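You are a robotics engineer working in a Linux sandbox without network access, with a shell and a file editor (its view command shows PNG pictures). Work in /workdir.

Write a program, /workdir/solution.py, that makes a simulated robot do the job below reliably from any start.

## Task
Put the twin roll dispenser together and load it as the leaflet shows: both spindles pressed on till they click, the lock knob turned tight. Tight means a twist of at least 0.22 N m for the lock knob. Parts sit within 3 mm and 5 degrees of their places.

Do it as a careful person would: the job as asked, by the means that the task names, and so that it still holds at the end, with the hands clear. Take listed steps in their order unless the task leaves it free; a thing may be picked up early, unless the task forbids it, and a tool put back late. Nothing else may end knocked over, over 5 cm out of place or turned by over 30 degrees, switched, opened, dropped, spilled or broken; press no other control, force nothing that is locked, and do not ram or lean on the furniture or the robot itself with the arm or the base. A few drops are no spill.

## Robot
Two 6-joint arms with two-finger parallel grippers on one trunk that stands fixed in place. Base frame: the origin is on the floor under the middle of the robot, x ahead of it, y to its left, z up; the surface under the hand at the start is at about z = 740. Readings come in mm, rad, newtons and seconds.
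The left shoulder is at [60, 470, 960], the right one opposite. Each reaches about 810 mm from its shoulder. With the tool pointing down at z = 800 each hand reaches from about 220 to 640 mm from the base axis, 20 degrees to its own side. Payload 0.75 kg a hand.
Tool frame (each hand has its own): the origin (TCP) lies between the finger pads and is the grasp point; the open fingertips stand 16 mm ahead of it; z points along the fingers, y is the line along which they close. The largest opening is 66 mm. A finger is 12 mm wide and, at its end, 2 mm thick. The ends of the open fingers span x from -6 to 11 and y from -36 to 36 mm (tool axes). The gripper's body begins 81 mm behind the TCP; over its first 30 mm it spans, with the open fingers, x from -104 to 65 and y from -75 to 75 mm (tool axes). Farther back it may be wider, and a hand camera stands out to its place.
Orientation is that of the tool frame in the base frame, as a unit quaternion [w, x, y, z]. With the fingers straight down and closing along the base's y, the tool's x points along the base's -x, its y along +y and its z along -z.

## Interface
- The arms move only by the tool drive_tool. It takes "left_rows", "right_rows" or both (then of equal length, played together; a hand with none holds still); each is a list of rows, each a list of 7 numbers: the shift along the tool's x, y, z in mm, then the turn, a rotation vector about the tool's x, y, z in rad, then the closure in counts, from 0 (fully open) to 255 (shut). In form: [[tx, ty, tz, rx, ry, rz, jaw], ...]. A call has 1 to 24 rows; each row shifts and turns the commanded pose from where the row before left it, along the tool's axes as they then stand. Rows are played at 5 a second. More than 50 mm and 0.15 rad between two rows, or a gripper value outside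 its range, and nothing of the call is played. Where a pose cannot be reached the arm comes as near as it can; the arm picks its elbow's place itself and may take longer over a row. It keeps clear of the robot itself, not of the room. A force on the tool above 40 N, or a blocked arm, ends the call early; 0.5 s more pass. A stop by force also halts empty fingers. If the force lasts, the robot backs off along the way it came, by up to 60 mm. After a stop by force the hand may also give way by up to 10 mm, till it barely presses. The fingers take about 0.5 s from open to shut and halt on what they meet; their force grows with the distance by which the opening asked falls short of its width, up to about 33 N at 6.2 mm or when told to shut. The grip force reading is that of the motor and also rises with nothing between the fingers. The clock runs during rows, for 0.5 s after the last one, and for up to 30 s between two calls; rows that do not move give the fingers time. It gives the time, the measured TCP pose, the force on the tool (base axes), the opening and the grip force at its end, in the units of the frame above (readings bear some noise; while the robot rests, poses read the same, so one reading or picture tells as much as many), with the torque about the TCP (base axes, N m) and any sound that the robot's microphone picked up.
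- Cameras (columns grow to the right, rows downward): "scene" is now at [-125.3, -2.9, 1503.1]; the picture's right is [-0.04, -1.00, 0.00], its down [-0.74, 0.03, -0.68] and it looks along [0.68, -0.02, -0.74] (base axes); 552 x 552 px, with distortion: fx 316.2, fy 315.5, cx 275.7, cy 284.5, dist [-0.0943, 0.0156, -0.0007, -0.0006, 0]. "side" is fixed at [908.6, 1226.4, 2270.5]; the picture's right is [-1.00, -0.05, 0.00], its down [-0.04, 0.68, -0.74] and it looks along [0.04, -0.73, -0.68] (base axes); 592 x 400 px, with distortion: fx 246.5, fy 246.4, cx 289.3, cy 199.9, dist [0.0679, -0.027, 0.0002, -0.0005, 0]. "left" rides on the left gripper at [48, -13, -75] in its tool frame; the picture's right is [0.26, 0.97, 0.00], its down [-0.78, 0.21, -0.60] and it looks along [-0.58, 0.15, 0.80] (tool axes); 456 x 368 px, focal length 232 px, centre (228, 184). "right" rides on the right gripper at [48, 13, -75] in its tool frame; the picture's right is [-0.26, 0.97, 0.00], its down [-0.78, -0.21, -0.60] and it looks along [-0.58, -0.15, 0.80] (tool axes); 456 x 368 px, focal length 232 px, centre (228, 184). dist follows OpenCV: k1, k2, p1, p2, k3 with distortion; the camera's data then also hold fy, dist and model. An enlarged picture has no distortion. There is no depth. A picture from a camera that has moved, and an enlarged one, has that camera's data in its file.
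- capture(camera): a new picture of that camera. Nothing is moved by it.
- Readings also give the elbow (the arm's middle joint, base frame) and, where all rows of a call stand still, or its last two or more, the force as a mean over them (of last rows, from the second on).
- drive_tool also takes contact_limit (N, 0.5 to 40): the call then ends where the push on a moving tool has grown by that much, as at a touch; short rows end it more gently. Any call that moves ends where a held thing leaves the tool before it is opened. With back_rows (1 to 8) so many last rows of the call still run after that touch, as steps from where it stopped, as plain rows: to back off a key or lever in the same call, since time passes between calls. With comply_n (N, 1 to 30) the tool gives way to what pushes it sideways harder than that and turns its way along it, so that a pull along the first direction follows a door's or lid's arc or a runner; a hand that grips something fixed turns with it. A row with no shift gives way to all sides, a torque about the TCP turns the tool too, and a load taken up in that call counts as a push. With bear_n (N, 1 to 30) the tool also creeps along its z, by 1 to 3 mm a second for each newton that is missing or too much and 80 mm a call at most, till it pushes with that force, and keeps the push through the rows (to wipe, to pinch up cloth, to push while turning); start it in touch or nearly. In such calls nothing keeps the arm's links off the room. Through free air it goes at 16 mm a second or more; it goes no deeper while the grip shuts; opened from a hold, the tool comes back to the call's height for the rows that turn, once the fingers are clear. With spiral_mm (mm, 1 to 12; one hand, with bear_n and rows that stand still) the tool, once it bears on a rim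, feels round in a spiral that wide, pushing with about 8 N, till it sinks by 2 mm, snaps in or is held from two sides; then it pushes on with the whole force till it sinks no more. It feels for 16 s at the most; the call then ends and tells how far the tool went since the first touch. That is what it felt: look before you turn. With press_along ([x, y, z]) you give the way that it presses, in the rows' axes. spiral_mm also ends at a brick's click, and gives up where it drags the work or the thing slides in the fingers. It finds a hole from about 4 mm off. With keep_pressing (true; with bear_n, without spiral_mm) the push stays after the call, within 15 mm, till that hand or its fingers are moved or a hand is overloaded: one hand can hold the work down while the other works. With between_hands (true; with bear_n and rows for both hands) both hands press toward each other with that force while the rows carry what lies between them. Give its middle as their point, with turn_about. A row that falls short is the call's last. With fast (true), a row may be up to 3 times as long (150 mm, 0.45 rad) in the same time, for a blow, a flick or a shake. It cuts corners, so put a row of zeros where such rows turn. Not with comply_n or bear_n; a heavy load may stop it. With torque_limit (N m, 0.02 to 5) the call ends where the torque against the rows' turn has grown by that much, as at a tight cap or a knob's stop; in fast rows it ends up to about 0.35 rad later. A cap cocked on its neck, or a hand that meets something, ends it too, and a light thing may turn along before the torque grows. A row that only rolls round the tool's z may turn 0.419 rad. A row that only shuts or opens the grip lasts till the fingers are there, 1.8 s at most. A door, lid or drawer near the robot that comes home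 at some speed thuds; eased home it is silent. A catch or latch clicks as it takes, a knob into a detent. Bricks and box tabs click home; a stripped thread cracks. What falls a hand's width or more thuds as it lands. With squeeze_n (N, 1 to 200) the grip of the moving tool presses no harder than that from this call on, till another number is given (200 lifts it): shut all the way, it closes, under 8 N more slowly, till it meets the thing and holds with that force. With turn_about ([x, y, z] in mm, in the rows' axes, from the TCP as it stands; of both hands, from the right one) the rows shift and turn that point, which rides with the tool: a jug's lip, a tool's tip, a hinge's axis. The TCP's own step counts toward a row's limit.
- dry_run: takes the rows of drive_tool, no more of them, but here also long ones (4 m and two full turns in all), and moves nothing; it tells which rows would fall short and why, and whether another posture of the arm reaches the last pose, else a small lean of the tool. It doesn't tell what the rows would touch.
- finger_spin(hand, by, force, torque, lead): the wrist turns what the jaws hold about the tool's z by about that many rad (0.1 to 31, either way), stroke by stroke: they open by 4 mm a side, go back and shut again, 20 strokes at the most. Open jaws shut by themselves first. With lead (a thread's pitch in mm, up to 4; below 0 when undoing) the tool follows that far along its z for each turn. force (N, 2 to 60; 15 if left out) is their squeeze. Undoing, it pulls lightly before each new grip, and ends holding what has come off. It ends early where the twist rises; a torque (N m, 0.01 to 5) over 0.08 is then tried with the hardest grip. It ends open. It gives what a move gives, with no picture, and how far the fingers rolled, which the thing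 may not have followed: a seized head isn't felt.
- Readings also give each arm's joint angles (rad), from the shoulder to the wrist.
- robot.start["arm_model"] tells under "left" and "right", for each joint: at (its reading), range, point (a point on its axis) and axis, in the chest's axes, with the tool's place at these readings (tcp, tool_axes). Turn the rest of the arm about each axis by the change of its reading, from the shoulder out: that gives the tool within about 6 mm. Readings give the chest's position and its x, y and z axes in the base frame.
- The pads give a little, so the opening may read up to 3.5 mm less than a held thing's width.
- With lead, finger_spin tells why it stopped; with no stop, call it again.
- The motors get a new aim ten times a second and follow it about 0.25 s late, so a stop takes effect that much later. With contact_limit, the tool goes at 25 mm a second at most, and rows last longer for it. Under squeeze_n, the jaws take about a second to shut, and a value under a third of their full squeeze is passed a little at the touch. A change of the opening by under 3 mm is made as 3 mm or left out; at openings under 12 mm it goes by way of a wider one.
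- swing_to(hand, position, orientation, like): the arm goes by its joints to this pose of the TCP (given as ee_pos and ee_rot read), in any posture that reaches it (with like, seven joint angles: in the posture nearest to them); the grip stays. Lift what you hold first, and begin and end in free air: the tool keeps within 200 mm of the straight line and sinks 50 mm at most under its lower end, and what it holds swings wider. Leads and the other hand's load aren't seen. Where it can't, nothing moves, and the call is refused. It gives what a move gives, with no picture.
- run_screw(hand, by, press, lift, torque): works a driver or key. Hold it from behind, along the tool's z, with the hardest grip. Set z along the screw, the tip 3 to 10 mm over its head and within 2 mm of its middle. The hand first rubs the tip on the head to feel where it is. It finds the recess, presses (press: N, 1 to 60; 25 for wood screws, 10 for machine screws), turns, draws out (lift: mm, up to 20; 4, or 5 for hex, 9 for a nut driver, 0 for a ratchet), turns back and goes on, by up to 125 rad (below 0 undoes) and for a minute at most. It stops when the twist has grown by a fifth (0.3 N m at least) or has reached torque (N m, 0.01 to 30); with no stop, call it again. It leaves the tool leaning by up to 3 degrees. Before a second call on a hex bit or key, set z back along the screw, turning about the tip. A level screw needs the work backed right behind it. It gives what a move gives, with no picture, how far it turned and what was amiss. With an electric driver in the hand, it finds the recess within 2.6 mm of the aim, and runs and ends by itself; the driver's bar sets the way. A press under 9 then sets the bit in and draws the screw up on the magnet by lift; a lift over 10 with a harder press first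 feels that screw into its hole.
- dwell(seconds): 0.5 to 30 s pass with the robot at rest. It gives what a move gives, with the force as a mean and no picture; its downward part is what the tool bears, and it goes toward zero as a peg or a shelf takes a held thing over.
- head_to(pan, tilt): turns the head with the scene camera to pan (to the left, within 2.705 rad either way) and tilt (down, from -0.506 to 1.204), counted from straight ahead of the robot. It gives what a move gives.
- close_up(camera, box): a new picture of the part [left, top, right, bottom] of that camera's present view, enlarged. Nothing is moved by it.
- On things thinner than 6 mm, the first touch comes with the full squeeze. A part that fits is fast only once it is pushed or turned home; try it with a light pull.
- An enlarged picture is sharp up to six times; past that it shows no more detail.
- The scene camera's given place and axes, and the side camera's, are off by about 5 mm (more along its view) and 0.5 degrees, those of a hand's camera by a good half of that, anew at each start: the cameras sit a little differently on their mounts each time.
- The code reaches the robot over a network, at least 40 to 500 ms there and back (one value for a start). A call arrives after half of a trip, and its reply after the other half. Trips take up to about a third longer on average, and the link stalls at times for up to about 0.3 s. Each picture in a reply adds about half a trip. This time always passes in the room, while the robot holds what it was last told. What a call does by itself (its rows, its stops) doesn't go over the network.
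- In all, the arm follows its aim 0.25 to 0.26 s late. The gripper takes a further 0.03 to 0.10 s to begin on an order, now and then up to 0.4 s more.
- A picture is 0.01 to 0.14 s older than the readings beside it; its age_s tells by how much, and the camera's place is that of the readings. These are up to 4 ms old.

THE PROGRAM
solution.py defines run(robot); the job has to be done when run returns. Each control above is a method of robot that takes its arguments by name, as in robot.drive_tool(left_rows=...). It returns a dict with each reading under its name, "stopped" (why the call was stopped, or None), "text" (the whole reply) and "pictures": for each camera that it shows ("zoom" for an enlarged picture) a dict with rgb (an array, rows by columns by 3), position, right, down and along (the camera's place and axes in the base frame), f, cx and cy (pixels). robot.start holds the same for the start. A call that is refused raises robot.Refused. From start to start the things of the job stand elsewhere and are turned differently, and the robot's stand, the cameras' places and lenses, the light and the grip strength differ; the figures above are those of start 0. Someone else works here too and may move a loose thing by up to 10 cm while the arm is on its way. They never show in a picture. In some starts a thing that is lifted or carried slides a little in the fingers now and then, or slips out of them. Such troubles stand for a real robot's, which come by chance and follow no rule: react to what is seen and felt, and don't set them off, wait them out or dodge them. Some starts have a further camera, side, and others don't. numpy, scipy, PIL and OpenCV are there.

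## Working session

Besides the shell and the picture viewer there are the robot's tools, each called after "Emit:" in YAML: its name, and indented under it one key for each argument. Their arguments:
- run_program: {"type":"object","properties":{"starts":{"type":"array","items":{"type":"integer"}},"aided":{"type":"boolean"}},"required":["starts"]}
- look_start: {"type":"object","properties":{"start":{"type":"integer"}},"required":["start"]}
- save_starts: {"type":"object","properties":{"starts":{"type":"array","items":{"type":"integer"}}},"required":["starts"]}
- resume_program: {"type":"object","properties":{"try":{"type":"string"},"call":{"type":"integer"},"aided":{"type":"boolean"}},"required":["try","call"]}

Start 0 reads:
time: 0.0
left_ee_pos: [415.9, 271.7, 1009.3]
left_ee_rot: [-0.007, 0.002, 1.0, 0.004]
left_ft_force: [0.3, 0.4, -0.6]
left_wrist_torque: [-0.03, -0.01, 0.0]
left_grip_width: 66.0
left_finger_force: 0.1
left_joint angles: [0.508, 0.182, 0.0, 1.508, 0.0, 1.47, 0.504]
left_elbow: [157.8, 415.0, 1244.0]
right_ee_pos: [345.3, -69.3, 1026.7]
right_ee_rot: [-0.005, -0.002, 1.0, -0.007]
right_ft_force: [0.2, 0.3, 0.9]
right_wrist_torque: [-0.04, -0.01, 0.0]
right_grip_width: 66.0
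right_finger_force: 0.1
right_joint angles: [0.953, 0.504, 0.0, 0.958, 0.0, 1.696, 0.948]
right_elbow: [174.0, -310.0, 1194.1]
chest position: [0.0, 0.1, 959.9]
chest axes: [[1.0, -0.0004, 0.0], [0.0004, 1.0, 0.0], [0.0, 0.0, 1.0]]
head pan, tilt: [-0.037, 0.827]
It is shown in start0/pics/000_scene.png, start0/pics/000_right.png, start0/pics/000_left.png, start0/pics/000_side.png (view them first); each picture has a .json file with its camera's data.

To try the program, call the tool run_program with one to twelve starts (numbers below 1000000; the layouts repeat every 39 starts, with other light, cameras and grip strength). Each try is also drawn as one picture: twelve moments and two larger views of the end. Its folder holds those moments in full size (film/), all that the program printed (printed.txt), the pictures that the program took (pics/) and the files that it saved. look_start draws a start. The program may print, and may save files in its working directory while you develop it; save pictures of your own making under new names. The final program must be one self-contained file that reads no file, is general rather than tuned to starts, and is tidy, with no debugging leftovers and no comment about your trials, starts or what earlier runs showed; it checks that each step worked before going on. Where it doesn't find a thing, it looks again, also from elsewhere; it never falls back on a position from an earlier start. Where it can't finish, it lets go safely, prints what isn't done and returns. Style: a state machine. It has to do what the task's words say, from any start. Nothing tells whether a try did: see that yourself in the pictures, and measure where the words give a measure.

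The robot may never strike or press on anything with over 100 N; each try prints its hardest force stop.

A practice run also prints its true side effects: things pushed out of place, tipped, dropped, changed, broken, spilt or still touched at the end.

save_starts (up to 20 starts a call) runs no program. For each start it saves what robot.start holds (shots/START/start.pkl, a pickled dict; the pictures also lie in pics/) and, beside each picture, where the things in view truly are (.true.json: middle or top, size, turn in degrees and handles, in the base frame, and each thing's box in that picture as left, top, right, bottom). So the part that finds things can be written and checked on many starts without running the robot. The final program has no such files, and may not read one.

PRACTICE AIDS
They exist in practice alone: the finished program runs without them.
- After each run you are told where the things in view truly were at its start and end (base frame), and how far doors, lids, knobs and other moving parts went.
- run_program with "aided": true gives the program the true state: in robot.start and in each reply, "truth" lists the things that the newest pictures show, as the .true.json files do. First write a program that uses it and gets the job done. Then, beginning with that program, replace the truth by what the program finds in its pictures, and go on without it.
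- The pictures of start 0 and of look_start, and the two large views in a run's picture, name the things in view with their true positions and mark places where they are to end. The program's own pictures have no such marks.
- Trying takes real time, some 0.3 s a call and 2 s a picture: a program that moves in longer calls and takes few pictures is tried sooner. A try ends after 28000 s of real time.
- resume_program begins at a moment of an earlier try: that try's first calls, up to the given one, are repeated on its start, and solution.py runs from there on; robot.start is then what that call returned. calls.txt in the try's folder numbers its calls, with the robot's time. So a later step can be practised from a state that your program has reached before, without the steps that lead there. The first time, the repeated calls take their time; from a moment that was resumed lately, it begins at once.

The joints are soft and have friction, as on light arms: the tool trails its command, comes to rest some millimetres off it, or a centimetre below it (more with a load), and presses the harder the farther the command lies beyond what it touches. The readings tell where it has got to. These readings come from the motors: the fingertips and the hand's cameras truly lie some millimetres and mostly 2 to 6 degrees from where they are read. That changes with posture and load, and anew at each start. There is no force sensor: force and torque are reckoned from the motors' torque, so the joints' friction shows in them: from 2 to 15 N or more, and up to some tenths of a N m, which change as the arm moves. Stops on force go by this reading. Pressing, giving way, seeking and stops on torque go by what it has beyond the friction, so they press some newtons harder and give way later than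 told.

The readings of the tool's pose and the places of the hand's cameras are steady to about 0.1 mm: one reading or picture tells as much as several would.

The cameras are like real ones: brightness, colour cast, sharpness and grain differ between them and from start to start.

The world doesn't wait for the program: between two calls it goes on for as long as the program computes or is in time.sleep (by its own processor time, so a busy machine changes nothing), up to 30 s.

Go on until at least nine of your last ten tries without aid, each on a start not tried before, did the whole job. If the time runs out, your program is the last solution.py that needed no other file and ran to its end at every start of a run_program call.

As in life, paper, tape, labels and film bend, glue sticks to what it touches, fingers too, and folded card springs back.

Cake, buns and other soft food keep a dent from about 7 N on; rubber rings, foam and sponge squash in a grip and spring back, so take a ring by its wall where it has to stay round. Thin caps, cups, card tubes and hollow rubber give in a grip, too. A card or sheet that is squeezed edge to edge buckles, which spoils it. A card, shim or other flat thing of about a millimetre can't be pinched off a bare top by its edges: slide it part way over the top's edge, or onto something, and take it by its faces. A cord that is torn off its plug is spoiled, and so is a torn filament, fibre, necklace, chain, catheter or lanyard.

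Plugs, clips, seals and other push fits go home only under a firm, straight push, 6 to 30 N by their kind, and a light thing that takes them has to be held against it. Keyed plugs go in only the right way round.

```bash
cd /workdir; ls -laR . | head -50; cat start0/pics/*.json; nproc; free -g; python3 -V; pip list 2>/dev/null
```

```text
.:
total 16
drwxr-xr-x  4 agent agent 4096 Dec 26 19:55 .
drwxr-xr-x 22 root  root  4096 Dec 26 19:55 ..
drwxr-xr-x  2 agent agent 4096 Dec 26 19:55 pics
drwxr-xr-x  3 agent agent 4096 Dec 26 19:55 start0

./pics:
total 8
drwxr-xr-x 2 agent agent 4096 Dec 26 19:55 .
drwxr-xr-x 4 agent agent 4096 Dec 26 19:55 ..

./start0:
total 12
drwxr-xr-x 3 agent agent 4096 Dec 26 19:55 .
drwxr-xr-x 4 agent agent 4096 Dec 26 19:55 ..
drwxr-xr-x 2 agent agent 4096 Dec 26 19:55 pics

./start0/pics:
total 1232
drwxr-xr-x 2 agent agent   4096 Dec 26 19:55 .
drwxr-xr-x 3 agent agent   4096 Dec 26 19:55 ..
-rw-r--r-- 1 agent agent    195 Jan  1  1970 000_left.json
-rw-r--r-- 1 agent agent 258384 Jan  1  1970 000_left.png
-rw-r--r-- 1 agent agent    197 Jan  1  1970 000_right.json
-rw-r--r-- 1 agent agent 252028 Jan  1  1970 000_right.png
-rw-r--r-- 1 agent agent    277 Jan  1  1970 000_scene.json
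-rw-r--r-- 1 agent agent 373373 Jan  1  1970 000_scene.png
-rw-r--r-- 1 agent agent    276 Jan  1  1970 000_side.json
-rw-r--r-- 1 agent agent 341588 Jan  1  1970 000_side.png
{"position": [368.7, 258.4, 1084.3], "right": [-0.2537, 0.9672, 0.0112], "down": [0.7837, 0.1988, 0.5885], "along": [0.567, 0.1581, -0.8085], "f": 232.5, "cx": 228.0, "cy": 184.0, "age_s": 0.037}{"position": [296.9, -55.6, 1102.0], "right": [0.251, 0.9679, -0.0154], "down": [0.7823, -0.1934, 0.5921], "along": [0.5701, -0.1607, -0.8057], "f": 232.5, "cx": 228.0, "cy": 184.0, "age_s": 0.023}{"position": [-125.3, -2.9, 1503.1], "right": [-0.0363, -0.9993, 0.0], "down": [-0.7354, 0.0267, -0.6771], "along": [0.6767, -0.0246, -0.7359], "f": 316.2, "cx": 275.7, "cy": 284.5, "fy": 315.5, "dist": [-0.0943, 0.0156, -0.0007, -0.0006, 0], "model": "radial", "age_s": 0.053}{"position": [908.6, 1226.4, 2270.5], "right": [-0.9987, -0.0519, 0.0], "down": [-0.0352, 0.6764, -0.7357], "along": [0.0382, -0.7347, -0.6773], "f": 246.5, "cx": 289.3, "cy": 199.9, "fy": 246.4, "dist": [0.0679, -0.027, 0.0002, -0.0005, 0], "model": "radial", "age_s": 0.118}2
               total        used        free      shared  buff/cache   available
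Mem:               3           0           3           0           0           3
Swap:              0           0           0
Python 3.13.15
```

View /workdir/start0/pics/000_scene.png

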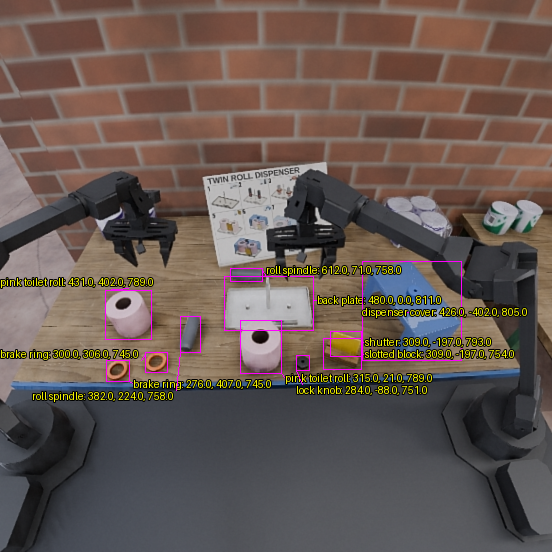

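View /workdir/start0/pics/000_right.png

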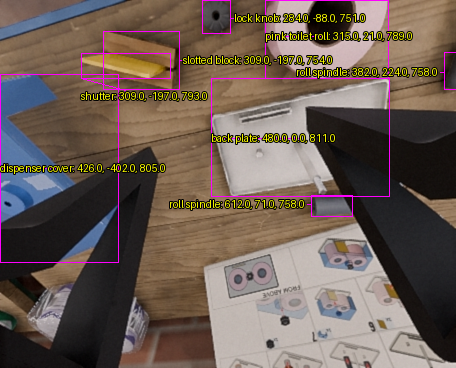

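View /workdir/start0/pics/000_left.png

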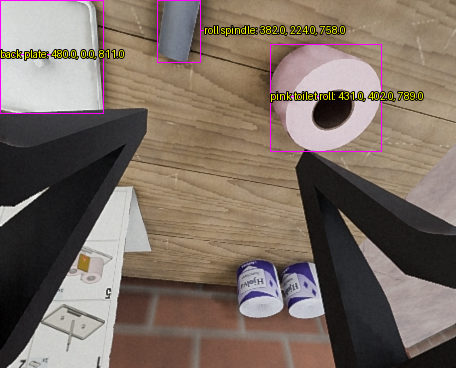

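View /workdir/start0/pics/000_side.png

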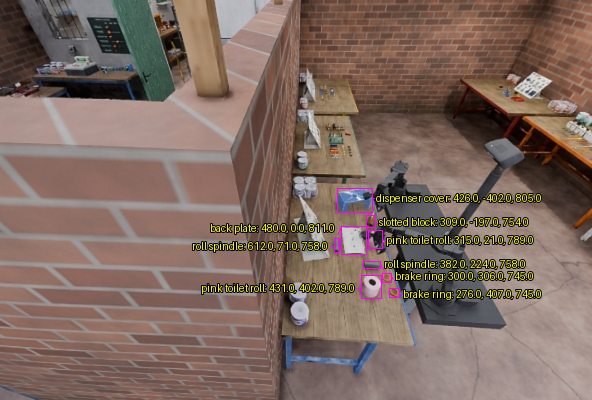

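Emit:
save_starts:
  starts: [0,1,2,3,4,5,6,7,8,9,10,11,12,13,14,15,16,17,18,19]

```text
shots/0: start.pkl, pics/000_scene.true.json, pics/000_right.true.json, pics/000_left.true.json, pics/000_side.true.json
shots/1: start.pkl, pics/000_scene.true.json, pics/000_right.true.json, pics/000_left.true.json, pics/000_side.true.json
shots/2: start.pkl, pics/000_scene.true.json, pics/000_right.true.json, pics/000_left.true.json, pics/000_side.true.json
shots/3: start.pkl, pics/000_scene.true.json, pics/000_right.true.json, pics/000_left.true.json, pics/000_side.true.json
shots/4: start.pkl, pics/000_scene.true.json, pics/000_right.true.json, pics/000_left.true.json, pics/000_side.true.json
shots/5: start.pkl, pics/000_scene.true.json, pics/000_right.true.json, pics/000_left.true.json
shots/6: start.pkl, pics/000_scene.true.json, pics/000_right.true.json, pics/000_left.true.json, pics/000_side.true.json
shots/7: start.pkl, pics/000_scene.true.json, pics/000_right.true.json, pics/000_left.true.json, pics/000_side.true.json
shots/8: start.pkl, pics/000_scene.true.json, pics/000_right.true.json, pics/000_left.true.json, pics/000_side.true.json
shots/9: start.pkl, pics/000_scene.true.json, pics/000_right.true.json, pics/000_left.true.json, pics/000_side.true.json
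shots/10: start.pkl, pics/000_scene.true.json, pics/000_right.true.json, pics/000_left.true.json, pics/000_side.true.json
shots/11: start.pkl, pics/000_scene.true.json, pics/000_right.true.json, pics/000_left.true.json, pics/000_side.true.json
shots/12: start.pkl, pics/000_scene.true.json, pics/000_right.true.json, pics/000_left.true.json
shots/13: start.pkl, pics/000_scene.true.json, pics/000_right.true.json, pics/000_left.true.json, pics/000_side.true.json
shots/14: start.pkl, pics/000_scene.true.json, pics/000_right.true.json, pics/000_left.true.json, pics/000_side.true.json
shots/15: start.pkl, pics/000_scene.true.json, pics/000_right.true.json, pics/000_left.true.json, pics/000_side.true.json
shots/16: start.pkl, pics/000_scene.true.json, pics/000_right.true.json, pics/000_left.true.json, pics/000_side.true.json
shots/17: start.pkl, pics/000_scene.true.json, pics/000_right.true.json, pics/000_left.true.json, pics/000_side.true.json
shots/18: start.pkl, pics/000_scene.true.json, pics/000_right.true.json, pics/000_left.true.json, pics/000_side.true.json
shots/19: start.pkl, pics/000_scene.true.json, pics/000_right.true.json, pics/000_left.true.json, pics/000_side.true.json
```

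```bash
cd /workdir; ls; ls -R shots/0; cat shots/0/pics/*scene.true.json; python3 -c "
import numpy, scipy, cv2, PIL; print(numpy.__version__, scipy.__version__, cv2.__version__, PIL.__version__)
import pickle
d=pickle.load(open('shots/0/start.pkl','rb'))
for k,v in d.items():
    if k!='pictures': print(k, repr(v))
for k,v in d['pictures'].items(): print(k, {a:(b if a!='rgb' else b.shape) for a,b in v.items()})
"; python3 -c "help('modules')" 2>/dev/null | tail -80; which gcc g++ cc
```

```text
pics
shots
start0
shots/0:
pics
start.pkl

shots/0/pics:
000_left.json
000_left.png
000_left.true.json
000_right.json
000_right.png
000_right.true.json
000_scene.json
000_scene.png
000_scene.true.json
000_side.json
000_side.png
000_side.true.json
{"time_s": 0.0, "things": [{"name": "back plate", "centre": [480.0, 0.0, 811.0], "size": [256.0, 152.0, 143.0], "yaw": -90.0, "tilt": 0, "foot_top_z": [740.0, 883.0], "box": [224, 276, 313, 330]}, {"name": "dispenser cover", "centre": [426.0, -402.0, 805.0], "size": [248.0, 144.0, 131.0], "yaw": -165.0, "tilt": 0, "foot_top_z": [740.0, 871.0], "box": [362, 261, 461, 360]}, {"name": "shutter", "centre": [309.0, -197.0, 793.0], "size": [71.0, 4.0, 90.0], "yaw": -116.0, "tilt": 0, "foot_top_z": [748.0, 838.0], "box": [330, 331, 361, 356]}, {"name": "brake ring", "centre": [276.0, 407.0, 745.0], "size": [56.0, 56.0, 10.0], "yaw": 144.0, "tilt": 0, "foot_top_z": [740.0, 750.0], "box": [106, 360, 129, 381]}, {"name": "pink toilet roll", "centre": [315.0, 21.0, 789.0], "size": [104.0, 104.0, 98.0], "yaw": -73.0, "tilt": 0, "foot_top_z": [740.0, 838.0], "box": [240, 320, 281, 373]}, {"name": "brake ring", "centre": [300.0, 306.0, 745.0], "size": [56.0, 56.0, 10.0], "yaw": 53.0, "tilt": 0, "foot_top_z": [740.0, 750.0], "box": [145, 352, 167, 372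]}, {"name": "pink toilet roll", "centre": [431.0, 402.0, 789.0], "size": [104.0, 104.0, 98.0], "yaw": 118.0, "tilt": 0, "foot_top_z": [740.0, 838.0], "box": [105, 290, 151, 339]}, {"name": "lock knob", "centre": [284.0, -88.0, 751.0], "size": [36.0, 36.0, 22.0], "yaw": 50.0, "tilt": 0, "foot_top_z": [740.0, 762.0], "box": [296, 355, 309, 370]}, {"name": "roll spindle", "centre": [612.0, 71.0, 758.0], "size": [36.0, 36.0, 104.0], "yaw": 84.0, "tilt": 90, "foot_top_z": [740.0, 776.0], "box": [230, 268, 262, 281]}, {"name": "roll spindle", "centre": [382.0, 224.0, 758.0], "size": [36.0, 36.0, 104.0], "yaw": 175.0, "tilt": 90, "foot_top_z": [740.0, 776.0], "box": [180, 316, 200, 352]}, {"name": "slotted block", "centre": [309.0, -197.0, 754.0], "size": [90.0, 50.0, 28.0], "yaw": -116.0, "tilt": 0, "foot_top_z": [740.0, 768.0], "box": [323, 338, 361, 369]}]}2.3.5 1.16.1 4.12.0 12.3.0
stopped None
text 'time: 0.0\nleft_ee_pos: [415.9, 271.7, 1009.3]\nleft_ee_rot: [-0.007, 0.002, 1.0, 0.004]\nleft_ft_force: [0.3, 0.4, -0.6]\nleft_wrist_torque: [-0.03, -0.01, 0.0]\nleft_grip_width: 66.0\nleft_finger_force: 0.1\nleft_joint angles: [0.508, 0.182, 0.0, 1.508, 0.0, 1.47, 0.504]\nleft_elbow: [157.8, 415.0, 1244.0]\nright_ee_pos: [345.3, -69.3, 1026.7]\nright_ee_rot: [-0.005, -0.002, 1.0, -0.007]\nright_ft_force: [0.2, 0.3, 0.9]\nright_wrist_torque: [-0.04, -0.01, 0.0]\nright_grip_width: 66.0\nright_finger_force: 0.1\nright_joint angles: [0.953, 0.504, 0.0, 0.958, 0.0, 1.696, 0.948]\nright_elbow: [174.0, -310.0, 1194.1]\nchest position: [0.0, 0.1, 959.9]\nchest axes: [[1.0, -0.0004, 0.0], [0.0004, 1.0, 0.0], [0.0, 0.0, 1.0]]\nhead pan, tilt: [-0.037, 0.827]'
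time 0.0
left_ee_pos [415.9, 271.7, 1009.3]
left_ee_rot [-0.007, 0.002, 1.0, 0.004]
left_ft_force [0.3, 0.4, -0.6]
left_wrist_torque [-0.03, -0.01, 0.0]
left_grip_width 66.0
left_finger_force 0.1
left_joint angles [0.508, 0.182, 0.0, 1.508, 0.0, 1.47, 0.504]
left_elbow [157.8, 415.0, 1244.0]
right_ee_pos [345.3, -69.3, 1026.7]
right_ee_rot [-0.005, -0.002, 1.0, -0.007]
right_ft_force [0.2, 0.3, 0.9]
right_wrist_torque [-0.04, -0.01, 0.0]
right_grip_width 66.0
right_finger_force 0.1
right_joint angles [0.953, 0.504, 0.0, 0.958, 0.0, 1.696, 0.948]
right_elbow [174.0, -310.0, 1194.1]
chest position [0.0, 0.1, 959.9]
chest axes [[1.0, -0.0004, 0.0], [0.0004, 1.0, 0.0], [0.0, 0.0, 1.0]]
head pan, tilt [-0.037, 0.827]
arm_model {'left': {'at': [0.50807, 0.18082, 0.0, 1.50779, -0.00052, 1.46922, 0.50457], 'range': [[-3.05433, 3.05433], [-1.81514, 1.22173], [0.0, 0.0], [0.03491, 3.10669], [-3.05433, 3.05433], [-1.8326, 2.19911], [-3.05433, 3.05433]], 'point': [[60.0, 470.0, -48.0], [60.0, 470.0, 0.0], [60.0, 470.0, 0.0], [158.3, 415.2, 284.4], [331.8, 318.6, 260.9], [418.6, 270.3, 249.1], [417.1, 271.2, 144.4]], 'axis': [[0.0, 0.0, -1.0], [0.4865, 0.8737, 0.0], [0.0, 0.0, 0.0], [0.4865, 0.8737, 0.0], [-0.8676, 0.4831, 0.1177], [0.4866, 0.8736, 0.0005], [0.0141, -0.0084, 0.9999]], 'slides': [False, False, False, False, False, False, False], 'tcp': [415.9, 272.0, 49.4], 'tool_axes': [[-0.9999, 0.0026, 0.0133], [0.0028, 1.0, 0.0083], [-0.0133, 0.0084, -0.9999]]}, 'right': {'at': [0.95208, 0.50388, 0.0, 0.95871, 0.00052, 1.69611, 0.94719], 'range': [[-3.05433, 3.05433], [-1.81514, 1.22173], [0.0, 0.0], [0.03491, 3.10669], [-3.05433, 3.05433], [-1.8326, 2.19911], [-3.05433, 3.05433]], 'point': [[60.0, -470.0, -48.1], [60.0, -470.0, 0.0], [60.0, -470.0, 0.0], [174.2, -309.5, 234.0], [289.6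, -147.5, 255.6], [347.2, -66.5, 266.4], [346.1, -68.0, 161.6]], 'axis': [[0.0, 0.0, 1.0], [-0.8147, 0.5799, 0.0], [0.0, 0.0, 0.0], [-0.8147, 0.5799, 0.0], [0.5765, 0.8099, 0.1081], [-0.8147, 0.5799, 0.0006], [-0.0104, -0.0136, -0.9999]], 'slides': [False, False, False, False, False, False, False], 'tcp': [345.2, -69.2, 66.7], 'tool_axes': [[-0.9999, -0.0042, 0.0096], [-0.0044, 0.9999, -0.0135], [-0.0096, -0.0136, -0.9999]]}}
scene {'position': array([-125.3,   -2.9, 1503.1]), 'right': array([-0.0363, -0.9993,  0.    ]), 'down': array([-0.7354,  0.0267, -0.6771]), 'along': array([ 0.6767, -0.0246, -0.7359]), 'f': 316.2, 'cx': 275.7, 'cy': 284.5, 'fy': 315.5, 'dist': array([-0.0943,  0.0156, -0.0007, -0.0006,  0.    ]), 'model': 'radial', 'age_s': 0.053, 'rgb': (552, 552, 3)}
right {'position': array([ 296.9,  -55.6, 1102. ]), 'right': array([ 0.251 ,  0.9679, -0.0154]), 'down': array([ 0.7823, -0.1934,  0.5921]), 'along': array([ 0.5701, -0.1607, -0.8057]), 'f': 232.5, 'cx': 228.0, 'cy': 184.0, 'age_s': 0.023, 'rgb': (368, 456, 3)}
left {'position': array([ 368.7,  258.4, 1084.3]), 'right': array([-0.2537,  0.9672,  0.0112]), 'down': array([0.7837, 0.1988, 0.5885]), 'along': array([ 0.567 ,  0.1581, -0.8085]), 'f': 232.5, 'cx': 228.0, 'cy': 184.0, 'age_s': 0.037, 'rgb': (368, 456, 3)}
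side {'position': array([ 908.6, 1226.4, 2270.5]), 'right': array([-0.9987, -0.0519,  0.    ]), 'down': array([-0.0352,  0.6764, -0.7357]), 'along': array([ 0.0382, -0.7347, -0.6773]), 'f': 246.5, 'cx': 289.3, 'cy': 199.9, 'fy': 246.4, 'dist': array([ 0.0679, -0.027 ,  0.0002, -0.0005,  0.    ]), 'model': 'radial', 'age_s': 0.118, 'rgb': (400, 592, 3)}
__future__          _string             fileinput           resource
__hello__           _strptime           fnmatch             rlcompleter
__phello__          _struct             fractions           robot_link
_abc                _suggestions        fsspec              runpy
_aix_support        _symtable           ftplib              sched
_android_support    _sysconfig          functools           scipy
_apple_support      _sysconfigdata__linux_x86_64-linux-gnu gc                  secrets
_ast                _testbuffer         genericpath         select
_asyncio            _testcapi           getopt              selectors
_bisect             _testclinic         getpass             shelve
_blake2             _testclinic_limited gettext             shlex
_bz2                _testexternalinspection glfw                shutil
_codecs             _testimportmultiple glob                signal
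_codecs_cn          _testinternalcapi   graphlib            site
_codecs_hk          _testlimitedcapi    grp                 smtplib
_codecs_iso2022     _testmultiphase     gzip                socket
_codecs_jp          _testsinglephase    hashlib             socketserver
_codecs_kr          _thread             heapq               sqlite3
_codecs_tw          _threading_local    hmac                sre_compile
_collections        _tokenize           html                sre_constants
_collections_abc    _tracemalloc        http                sre_parse
_colorize           _typing             idlelib             ssl
_compat_pickle      _uuid               imaplib             stat
_compression        _warnings           importlib           statistics
_contextvars        _weakref            importlib_resources string
_csv                _weakrefset         inspect             stringprep
_ctypes             _xxtestfuzz         io                  struct
_ctypes_test        _zoneinfo           ipaddress           subprocess
_curses             abc                 itertools           symtable
_curses_panel       absl                json                sys
_datetime           antigravity         keyword             sysconfig
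_dbm                argparse            linecache           syslog
_decimal            array               locale              tabnanny
_elementtree        ast                 logging             tarfile
_functools          asyncio             lzma                tempfile
_gdbm               atexit              mailbox             termios
_hashlib            base64              marshal             test
_heapq              bdb                 math                textwrap
_imp                binascii            mimetypes           this
_interpchannels     bisect              mmap                threading
_interpqueues       builtins            modulefinder        time
_interpreters       bz2                 mujoco              timeit
_io                 cProfile            multiprocessing     tkinter
_ios_support        calendar            netrc               token
_json               cmath               ntpath              tokenize
_locale             cmd                 nturl2path          tomllib
_lsprof             code                numbers             trace
_lzma               codecs              numpy               traceback
_markupbase         codeop              opcode              tracemalloc
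_md5                collections         operator            tty
_multibytecodec     colorsys            optparse            turtle
_multiprocessing    compileall          os                  turtledemo
_opcode             concurrent          pathlib             types
_opcode_metadata    configparser        pdb                 typing
_operator           contextlib          pickle              typing_extensions
_osx_support        contextvars         pickletools         unicodedata
_pickle             copy                pkgutil             unittest
_posixshmem         copyreg             platform            urllib
_posixsubprocess    csv                 plistlib            uuid
_py_abc             ctypes              poplib              venv
_pydatetime         curses              posix               warnings
_pydecimal          cv2                 posixpath           wave
_pyio               dataclasses         pprint              weakref
_pylong             datetime            profile             webbrowser
_pyrepl             dbm                 pstats              wsgiref
_queue              decimal             pty                 xml
_random             difflib             pwd                 xmlrpc
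_sha1               dis                 py_compile          xxlimited
_sha2               doctest             pyclbr              xxlimited_35
_sha3               email               pydoc               xxsubtype
_signal             encodings           pydoc_data          zipapp
_sitebuiltins       ensurepip           pyexpat             zipfile
_socket             enum                queue               zipimport
_sqlite3            errno               quopri              zipp
_sre                etils               random              zlib
_ssl                faulthandler        re                  zoneinfo

Enter any module name to get more help.  Or, type "modules spam" to search
for modules whose name or summary contain the string "spam".
which: no gcc in (/usr/local/sbin:/usr/local/bin:/usr/sbin:/usr/bin:/sbin:/bin)
which: no g++ in (/usr/local/sbin:/usr/local/bin:/usr/sbin:/usr/bin:/sbin:/bin)
which: no cc in (/usr/local/sbin:/usr/local/bin:/usr/sbin:/usr/bin:/sbin:/bin)
```

Emit:
save_starts:
  starts: [20,21,22,23,24,25,26,27,28,29,30,31,32,33,34,35,36,37,38]

```text
shots/20: start.pkl, pics/000_scene.true.json, pics/000_right.true.json, pics/000_left.true.json, pics/000_side.true.json
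shots/21: start.pkl, pics/000_scene.true.json, pics/000_right.true.json, pics/000_left.true.json, pics/000_side.true.json
shots/22: start.pkl, pics/000_scene.true.json, pics/000_right.true.json, pics/000_left.true.json, pics/000_side.true.json
shots/23: start.pkl, pics/000_scene.true.json, pics/000_right.true.json, pics/000_left.true.json, pics/000_side.true.json
shots/24: start.pkl, pics/000_scene.true.json, pics/000_right.true.json, pics/000_left.true.json, pics/000_side.true.json
shots/25: start.pkl, pics/000_scene.true.json, pics/000_right.true.json, pics/000_left.true.json, pics/000_side.true.json
shots/26: start.pkl, pics/000_scene.true.json, pics/000_right.true.json, pics/000_left.true.json, pics/000_side.true.json
shots/27: start.pkl, pics/000_scene.true.json, pics/000_right.true.json, pics/000_left.true.json, pics/000_side.true.json
shots/28: start.pkl, pics/000_scene.true.json, pics/000_right.true.json, pics/000_left.true.json, pics/000_side.true.json
shots/29: start.pkl, pics/000_scene.true.json, pics/000_right.true.json, pics/000_left.true.json, pics/000_side.true.json
shots/30: start.pkl, pics/000_scene.true.json, pics/000_right.true.json, pics/000_left.true.json, pics/000_side.true.json
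shots/31: start.pkl, pics/000_scene.true.json, pics/000_right.true.json, pics/000_left.true.json, pics/000_side.true.json
shots/32: start.pkl, pics/000_scene.true.json, pics/000_right.true.json, pics/000_left.true.json, pics/000_side.true.json
shots/33: start.pkl, pics/000_scene.true.json, pics/000_right.true.json, pics/000_left.true.json, pics/000_side.true.json
shots/34: start.pkl, pics/000_scene.true.json, pics/000_right.true.json, pics/000_left.true.json, pics/000_side.true.json
shots/35: start.pkl, pics/000_scene.true.json, pics/000_right.true.json, pics/000_left.true.json, pics/000_side.true.json
shots/36: start.pkl, pics/000_scene.true.json, pics/000_right.true.json, pics/000_left.true.json, pics/000_side.true.json
shots/37: start.pkl, pics/000_scene.true.json, pics/000_right.true.json, pics/000_left.true.json, pics/000_side.true.json
shots/38: start.pkl, pics/000_scene.true.json, pics/000_right.true.json, pics/000_left.true.json, pics/000_side.true.json
```

```bash
cd /workdir; mkdir -p tmp; cat > tools.py <<'E'
import pickle, json, numpy as np, cv2
from PIL import Image
def load(s): return pickle.load(open(f'/workdir/shots/{s}/start.pkl','rb'))
def truth(s):
    out=[]
    import glob
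    for f in sorted(glob.glob(f'/workdir/shots/{s}/pics/*.true.json')):
        for t in json.load(open(f))['things']:
            if not any(o['name']==t['name'] and o['centre']==t['centre'] for o in out): out.append(t)
    return out
def sheet(ims, cols, path, scale=1):
    ims=[cv2.resize(i,None,fx=scale,fy=scale,interpolation=cv2.INTER_CUBIC if scale>1 else cv2.INTER_AREA) if scale!=1 else i for i in ims]
    h=max(i.shape[0] for i in ims); w=max(i.shape[1] for i in ims)
    rows=(len(ims)+cols-1)//cols
    S=np.zeros((rows*h,cols*w,3),np.uint8)
    for k,i in enumerate(ims):
        if i.ndim==2: i=np.dstack([i]*3)
        S[k//cols*h:k//cols*h+i.shape[0],k%cols*w:k%cols*w+i.shape[1]]=i
    Image.fromarray(S).save(path)
E
python3 -c "
from tools import *
for b in range(0,20,10):
    ims=[load(s)['pictures']['scene']['rgb'][130:420].copy() for s in range(b,b+10)]
    for k,i in enumerate(ims): cv2.putText(i,str(b+k),(5,20),0,0.7,(255,255,0),2)
    sheet(ims,3,f'tmp/s{b}.png')
"
```

```text
(no output)
```

View /workdir/tmp/s0.png

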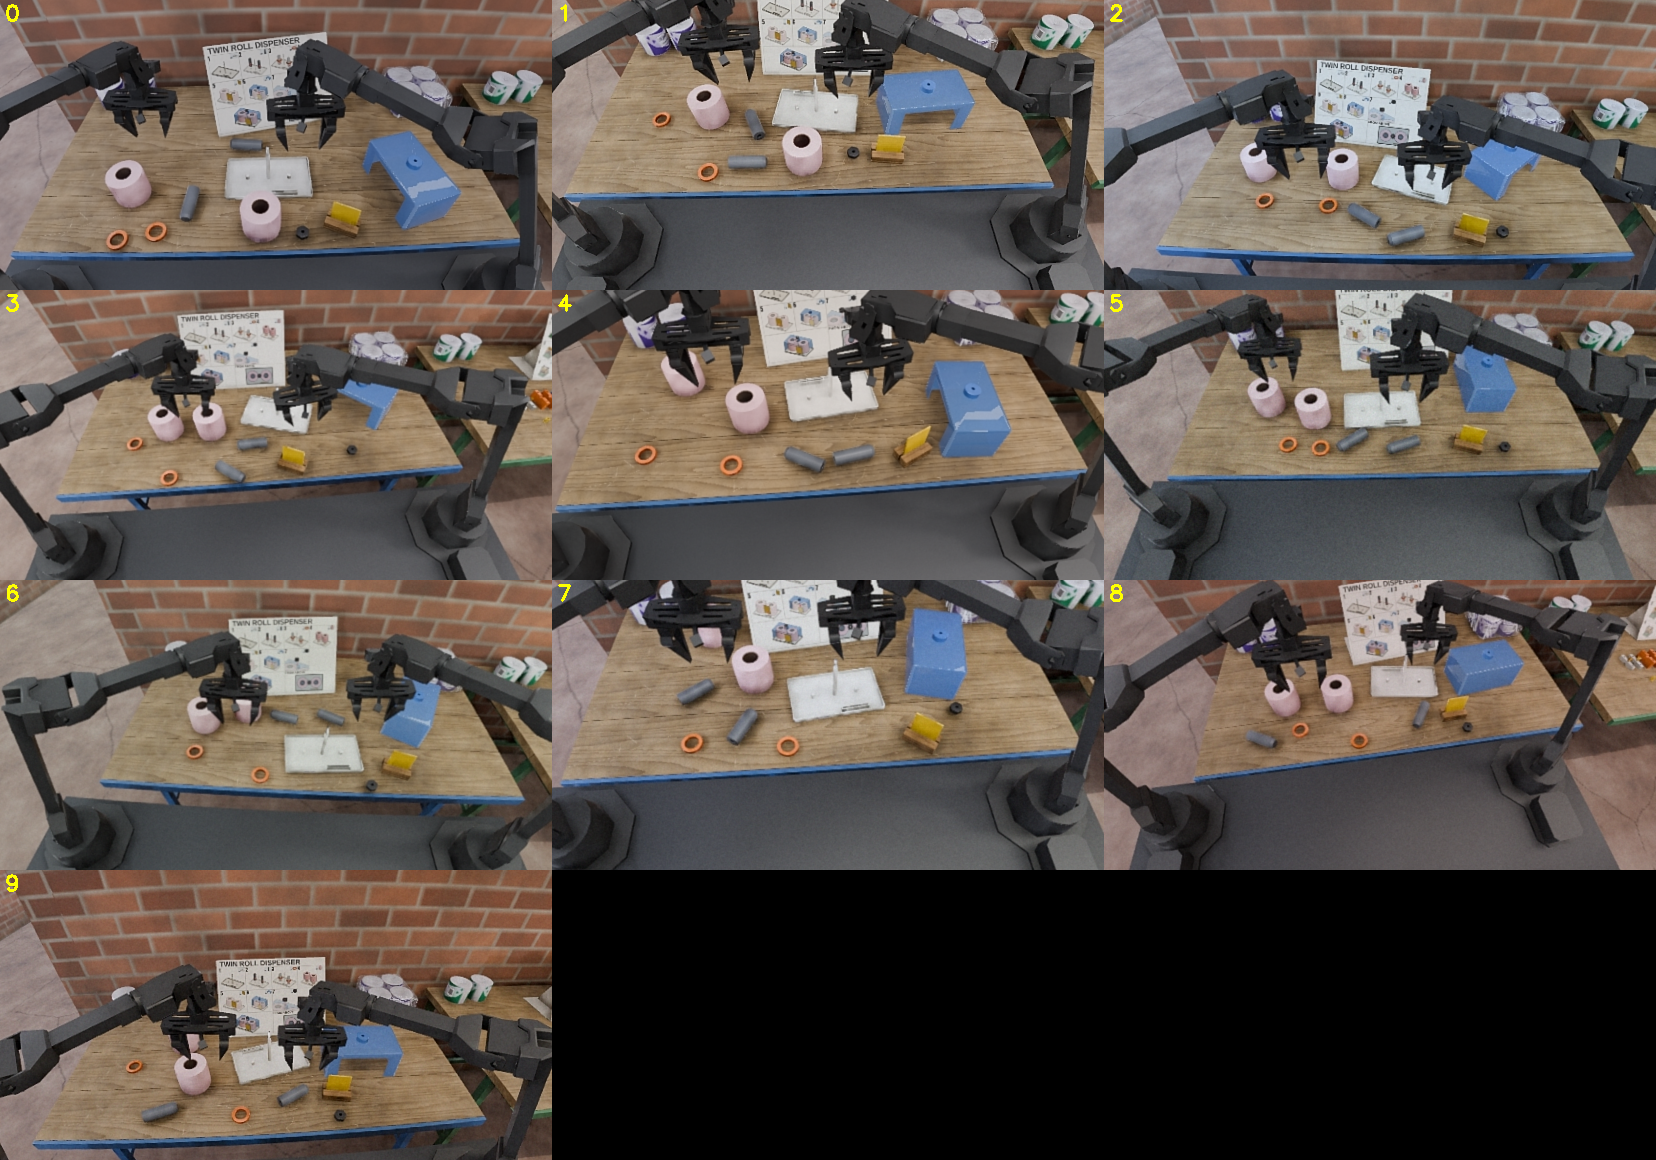

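```bash
cd /workdir; python3 -c "
from tools import *
ab={'back plate':'P','dispenser cover':'C','shutter':'Sh','brake ring':'r','pink toilet roll':'R','lock knob':'K','roll spindle':'S'}
sizes={}
for s in range(39):
    T=truth(s)
    for t in T: sizes.setdefault(t['name'],set()).add((tuple(t['size']),t['tilt'],t['foot_top_z'][0]))
    o=[]
    for n in ab:
        for t in T:
            if t['name']==n: o.append(ab[n]+'(%d,%d'%tuple(t['centre'][:2])+(',%d)'%t['yaw'] if ab[n] in('P','C','Sh','S') else ')'))
    print(s,T[0]['foot_top_z'][0],' '.join(o))
for k,v in sizes.items(): print(k,v)
"
```

```text
0 740.0 P(480,0,-90) C(426,-402,-165) Sh(309,-197,-116) r(276,407) r(300,306) R(315,21) R(431,402) K(284,-88) S(612,71,84) S(382,224,175)
1 740.0 P(520,25,82) C(501,-299,-84) Sh(345,-176,-96) r(302,332) r(501,523) R(336,61) R(508,354) K(350,-79) S(463,215,23) S(325,217,-90)
2 740.0 P(574,-114,-108) C(618,-429,-51) Sh(352,-260,-109) r(453,163) r(466,371) R(572,127) R(598,417) K(359,-359) S(412,49,57) S(343,-73,109)
3 740.0 P(585,-69,72) C(609,-390,-132) Sh(343,-99,-116) r(483,466) r(327,312) R(526,181) R(539,343) K(381,-313) S(327,106,-127) S(437,32,92)
4 740.0 P(549,-70,96) C(432,-428,176) Sh(329,-268,-63) r(328,204) r(376,440) R(478,160) R(635,364) K(618,-283) S(325,15,61) S(328,-113,-80)
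5 740.0 P(490,-29,-87) C(603,-399,1) Sh(338,-304,-108) r(349,275) r(334,168) R(461,196) R(518,364) K(322,-423) S(355,67,125) S(334,-93,110)
6 740.0 P(437,-133,-87) C(623,-477,153) Sh(379,-375,-107) r(418,306) r(338,72) R(618,144) R(555,295) K(311,-280) S(600,-173,63) S(592,4,74)
7 740.0 P(467,-77,-83) C(564,-379,-13) Sh(299,-291,-127) r(302,58) r(328,311) R(536,151) R(739,298) K(387,-410) S(365,176,-28) S(495,320,-56)
8 740.0 P(538,-211,81) C(523,-522,97) Sh(355,-356,-87) r(368,192) r(294,-8) R(475,47) R(489,244) K(286,-388) S(342,319,-118) S(360,-237,149)
9 740.0 P(583,-27,105) C(556,-342,-93) Sh(417,-237,-99) r(359,72) r(575,467) R(494,230) R(679,294) K(330,-229) S(414,-96,-61) S(374,319,-71)
10 740.0 P(503,52,-98) C(574,-307,-21) Sh(371,-195,-105) r(325,133) r(413,428) R(560,269) R(534,471) K(281,-198) S(333,-51,96) S(414,314,-48)
11 740.0 P(556,-72,175) C(445,-435,-86) Sh(429,-238,-77) r(348,350) r(428,490) R(422,184) R(569,444) K(329,-160) S(353,44,111) S(551,165,132)
12 740.0 P(494,-78,-89) C(511,-462,-79) Sh(364,-320,-88) r(288,151) r(338,-5) R(447,161) R(401,340) K(287,-318) S(332,-136,168) S(582,329,-162)
13 740.0 P(506,-104,3) C(546,-376,-108) Sh(302,-147,-92) r(299,256) r(403,142) R(565,99) R(664,280) K(297,-305) S(493,358,-93) S(297,101,67)
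14 740.0 P(562,-170,-177) C(590,-569,-1) Sh(516,-425,-112) r(433,72) r(654,159) R(565,22) R(471,225) K(414,-326) S(398,-39,-156) S(344,-132,-70)
15 740.0 P(494,-212,8) C(574,-526,143) Sh(331,-389,-107) r(348,188) r(504,272) R(575,19) R(692,221) K(292,-215) S(323,67,95) S(451,123,102)
16 740.0 P(573,-250,77) C(522,-609,7) Sh(396,-404,-79) r(490,-62) r(363,123) R(461,257) R(656,274) K(289,-591) S(473,34,-22) S(333,237,-112)
17 740.0 P(443,-13,178) C(518,-378,-179) Sh(445,-214,-66) r(327,138) r(433,214) R(562,170) R(666,418) K(401,-127) S(526,336,-30) S(311,343,148)
18 740.0 P(511,0,13) C(555,-291,-169) Sh(330,-212,-73) r(353,443) r(393,233) R(537,222) R(515,434) K(367,146) S(360,318,-11) S(327,-13,84)
19 740.0 P(548,-13,-94) C(517,-440,66) Sh(466,-233,-94) r(323,261) r(455,196) R(625,227) R(457,420) K(572,-216) S(363,-71,-105) S(382,117,19)
20 740.0 P(511,-123,-77) C(518,-461,107) Sh(361,-355,-90) r(335,243) r(551,102) R(318,-56) R(612,290) K(277,-245) S(440,144,-138) S(641,188,2)
21 740.0 P(469,-53,-95) C(576,-412,150) Sh(355,-336,-78) r(299,17) r(449,373) R(489,199) R(629,300) K(267,-330) S(616,-104,-45) S(366,187,-170)
22 740.0 P(569,-138,87) C(575,-592,117) Sh(375,-367,-118) r(433,159) r(463,58) R(620,107) R(627,271) K(589,-309) S(375,-198,62) S(350,-92,-29)
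23 740.0 P(527,-20,177) C(525,-262,119) Sh(331,-174,-79) r(466,116) r(389,271) R(505,226) R(577,373) K(330,-361) S(364,164,-151) S(311,7,161)
24 740.0 P(524,-126,-86) C(552,-465,70) Sh(318,-263,-75) r(281,150) r(358,54) R(534,94) R(392,354) K(385,-400) S(374,177,82) S(640,394,100)
25 740.0 P(371,-175,7) C(552,-532,106) Sh(333,-370,-120) r(505,-5) r(228,22) R(359,143) R(645,301) K(271,-489) S(335,18,-41) S(505,271,23)
26 740.0 P(442,-33,-176) C(567,-362,-22) Sh(294,-207,-76) r(371,420) r(288,188) R(503,170) R(549,493) K(278,-389) S(374,167,-111) S(662,283,-10)
27 740.0 P(459,-49,-107) C(650,-396,-167) Sh(434,-288,-69) r(384,374) r(619,199) R(476,184) R(610,357) K(301,-391) S(289,-5,-130) S(276,143,-125)
28 740.0 P(478,-28,166) C(479,-290,-95) Sh(311,-246,-91) r(310,151) r(283,443) R(514,186) R(683,378) K(632,-239) S(518,320,-33) S(369,338,-173)
29 740.0 P(515,-49,89) C(588,-405,-15) Sh(388,-337,-107) r(331,55) r(287,356) R(512,214) R(649,403) K(425,-237) S(436,387,125) S(309,183,-112)
30 740.0 P(544,-135,-78) C(541,-506,90) Sh(338,-298,-73) r(375,321) r(366,229) R(509,163) R(590,333) K(378,-391) S(387,74,139) S(385,-156,-116)
31 740.0 P(523,-200,120) C(486,-520,-168) Sh(283,-299,-88) r(402,181) r(335,284) R(585,103) R(658,331) K(288,-394) S(303,-146,-125) S(388,64,-41)
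32 740.0 P(507,-53,-86) C(548,-421,35) Sh(319,-178,-113) r(389,298) r(277,-43) R(519,204) R(547,351) K(362,13) S(378,159,40) S(639,48,78)
33 740.0 P(527,39,17) C(596,-408,-41) Sh(509,-192,-91) r(331,124) r(384,443) R(624,263) R(534,462) K(368,-191) S(298,-8,-80) S(365,285,-22)
34 740.0 P(424,7,171) C(559,-348,-60) Sh(361,-198,-120) r(303,460) r(395,399) R(543,313) R(575,489) K(384,-378) S(522,143,-178) S(356,158,-2)
35 740.0 P(536,-102,-88) C(624,-527,98) Sh(371,-279,-67) r(381,365) r(415,228) R(606,112) R(540,327) K(377,-377) S(364,1,141) S(329,134,0)
36 740.0 P(564,-197,71) C(626,-517,43) Sh(397,-343,-80) r(406,201) r(364,107) R(527,55) R(611,267) K(403,-442) S(359,-9,133) S(657,41,-85)
37 740.0 P(537,1,92) C(548,-487,151) Sh(295,-283,-94) r(307,268) r(510,197) R(372,402) R(566,343) K(402,-170) S(379,158,12) S(322,-58,-28)
38 740.0 P(469,15,3) C(596,-435,42) Sh(341,-145,-91) r(351,428) r(400,269) R(575,217) R(552,457) K(354,-317) S(323,177,-91) S(432,167,6)
back plate {((256.0, 152.0, 143.0), 0, 740.0)}
dispenser cover {((248.0, 144.0, 131.0), 0, 740.0)}
shutter {((71.0, 4.0, 90.0), 0, 748.0)}
brake ring {((56.0, 56.0, 10.0), 0, 740.0)}
pink toilet roll {((104.0, 104.0, 98.0), 0, 740.0)}
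lock knob {((36.0, 36.0, 22.0), 0, 740.0)}
roll spindle {((36.0, 36.0, 104.0), 0, 740.0), ((36.0, 36.0, 104.0), 90, 740.0), ((36.0, 36.0, 104.0), 90, 736.0)}
slotted block {((90.0, 50.0, 28.0), 0, 740.0)}
dispenser leaflet {((420.0, 193.0, 265.0), 0, 740.0)}
```

```bash
cd /workdir; cat > solution.py <<'E'
import numpy as np, pickle
from PIL import Image
def run(robot):
    s=robot.start
    print([ (t['name'],t['centre']) for t in s.get('truth',[])] if isinstance(s.get('truth'),list) else s.get('truth'))
    r=robot.swing_to(hand='right',position=[300,-420,1080],orientation=[0,0,1,0])
    print(r['text'])
    print(r.keys())
    r=robot.swing_to(hand='left',position=[300,420,1080],orientation=[0,0,1,0])
    print(r['text'])
    r=robot.capture(camera='scene')
    print(r['text'], r.keys())
    for box in ([200,155,340,275],[200,160,270,230],[260,160,330,230],[200,205,270,275],[265,205,335,275],[220,265,320,335],[355,255,465,365],[290,325,370,380],[175,310,225,360],[100,345,175,390],[225,260,270,290]):
        r=robot.close_up(camera='scene',box=box)
        print(r['text'], {k:{a:(b if a!='rgb' else b.shape) for a,b in v.items()} for k,v in r['pictures'].items()})
E
```

```text
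(no output)
```

Emit:
run_program:
  starts: [0]
  aided: true

```text
start 0: the program ran to its end; ended at 5 s after 14 calls; force stops 0; side effects: none; picture: runs/003_start0/film.png
truly, at the start (base frame, mm): back plate middle [480.0, 0.0, 811.0], turned -90.0 degrees; dispenser cover middle [426.0, -402.0, 805.0], turned -165.0 degrees; shutter middle [309.0, -197.0, 793.0], turned -116.0 degrees; brake ring middle [276.0, 407.0, 745.0], turned 144.0 degrees; pink toilet roll middle [315.0, 21.0, 789.0], turned -73.0 degrees; brake ring middle [300.0, 306.0, 745.0], turned 53.0 degrees; pink toilet roll middle [431.0, 402.0, 789.0], turned 118.0 degrees; lock knob middle [284.0, -88.0, 751.0], turned 50.0 degrees; roll spindle middle [612.0, 71.0, 758.0], turned 84.0 degrees; roll spindle middle [382.0, 224.0, 758.0], turned 175.0 degrees; slotted block middle [309.0, -197.0, 754.0], turned -116.0 degrees
truly, at the end (base frame, mm): back plate middle [480.0, 0.0, 811.0], turned -90.0 degrees; dispenser cover middle [426.0, -402.0, 805.0], turned -165.0 degrees; shutter middle [309.0, -197.0, 793.0], turned -116.0 degrees; brake ring middle [276.0, 407.0, 745.0], turned 144.0 degrees; pink toilet roll middle [315.0, 21.0, 789.0], turned -73.0 degrees; brake ring middle [300.0, 306.0, 745.0], turned 53.0 degrees; pink toilet roll middle [431.0, 402.0, 789.0], turned 118.0 degrees; lock knob middle [284.0, -88.0, 751.0], turned 50.0 degrees; roll spindle middle [612.0, 71.0, 758.0], turned 84.0 degrees; roll spindle middle [382.0, 224.0, 758.0], turned 175.0 degrees; slotted block middle [309.0, -197.0, 754.0], turned -116.0 degrees
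 it has an f, cx and cy of its own {'zoom': {'position': array([-125.3,   -3. , 1503.1]), 'right': array([-0.0359, -0.9994,  0.    ]), 'down': array([-0.7354,  0.0264, -0.6771]), 'along': array([ 0.6767, -0.0243, -0.7359]), 'f': 2458.9, 'cx': 595.5, 'cy': 625.9, 'age_s': 0.055, 'rgb': (552, 552, 3)}}
7.79 times; it has an f, cx and cy of its own {'zoom': {'position': array([-125.3,   -3. , 1503.1]), 'right': array([-0.0359, -0.9994,  0.    ]), 'down': array([-0.7354,  0.0264, -0.6771]), 'along': array([ 0.6767, -0.0243, -0.7359]), 'f': 2462.2, 'cx': 84.7, 'cy': 626.0, 'age_s': 0.025, 'rgb': (552, 552, 3)}}
5.49 times; it has an f, cx and cy of its own {'zoom': {'position': array([-125.3,   -3. , 1503.1]), 'right': array([-0.0359, -0.9994,  0.    ]), 'down': array([-0.7354,  0.0264, -0.6771]), 'along': array([ 0.6767, -0.0243, -0.7359]), 'f': 1737.0, 'cx': 307.3, 'cy': 189.9, 'age_s': 0.052, 'rgb': (552, 552, 3)}}
4.69 times; it has an f, cx and cy of its own {'zoom': {'position': array([-125.3,   -3. , 1503.1]), 'right': array([-0.0359, -0.9994,  0.    ]), 'down': array([-0.7354,  0.0264, -0.6771]), 'along': array([ 0.6767, -0.0243, -0.7359]), 'f': 1482.9, 'cx': -374.5, 'cy': 149.9, 'age_s': 0.045, 'rgb': (552, 552, 3)}}
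6.76 times; it has an f, cx and cy of its own {'zoom': {'position': array([-125.3,   -3. , 1503.1]), 'right': array([-0.0359, -0.9994,  0.    ]), 'down': array([-0.7354,  0.0264, -0.6771]), 'along': array([ 0.6767, -0.0243, -0.7359]), 'f': 2137.9, 'cx': -97.3, 'cy': -191.2, 'age_s': 0.048, 'rgb': (552, 552, 3)}}
10.74 times; it has an f, cx and cy of its own {'zoom': {'position': array([-125.3,   -3. , 1503.1]), 'right': array([-0.0359, -0.9994,  0.    ]), 'down': array([-0.7354,  0.0264, -0.6771]), 'along': array([ 0.6767, -0.0243, -0.7359]), 'f': 3396.9, 'cx': 1097.8, 'cy': -274.6, 'age_s': 0.042, 'rgb': (552, 552, 3)}}
6.82 times; it has an f, cx and cy of its own {'zoom': {'position': array([-125.3,   -3. , 1503.1]), 'right': array([-0.0359, -0.9994,  0.    ]), 'down': array([-0.7354,  0.0264, -0.6771]), 'along': array([ 0.6767, -0.0243, -0.7359]), 'f': 2158.0, 'cx': 1248.1, 'cy': -309.9, 'age_s': 0.035, 'rgb': (552, 552, 3)}}
12.24 times; it has an f, cx and cy of its own {'zoom': {'position': array([-125.3,   -3. , 1503.1]), 'right': array([-0.0359, -0.9994,  0.    ]), 'down': array([-0.7354,  0.0264, -0.6771]), 'along': array([ 0.6767, -0.0243, -0.7359]), 'f': 3869.9, 'cx': 621.8, 'cy': 393.0, 'age_s': 0.028, 'rgb': (552, 552, 3)}}
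```

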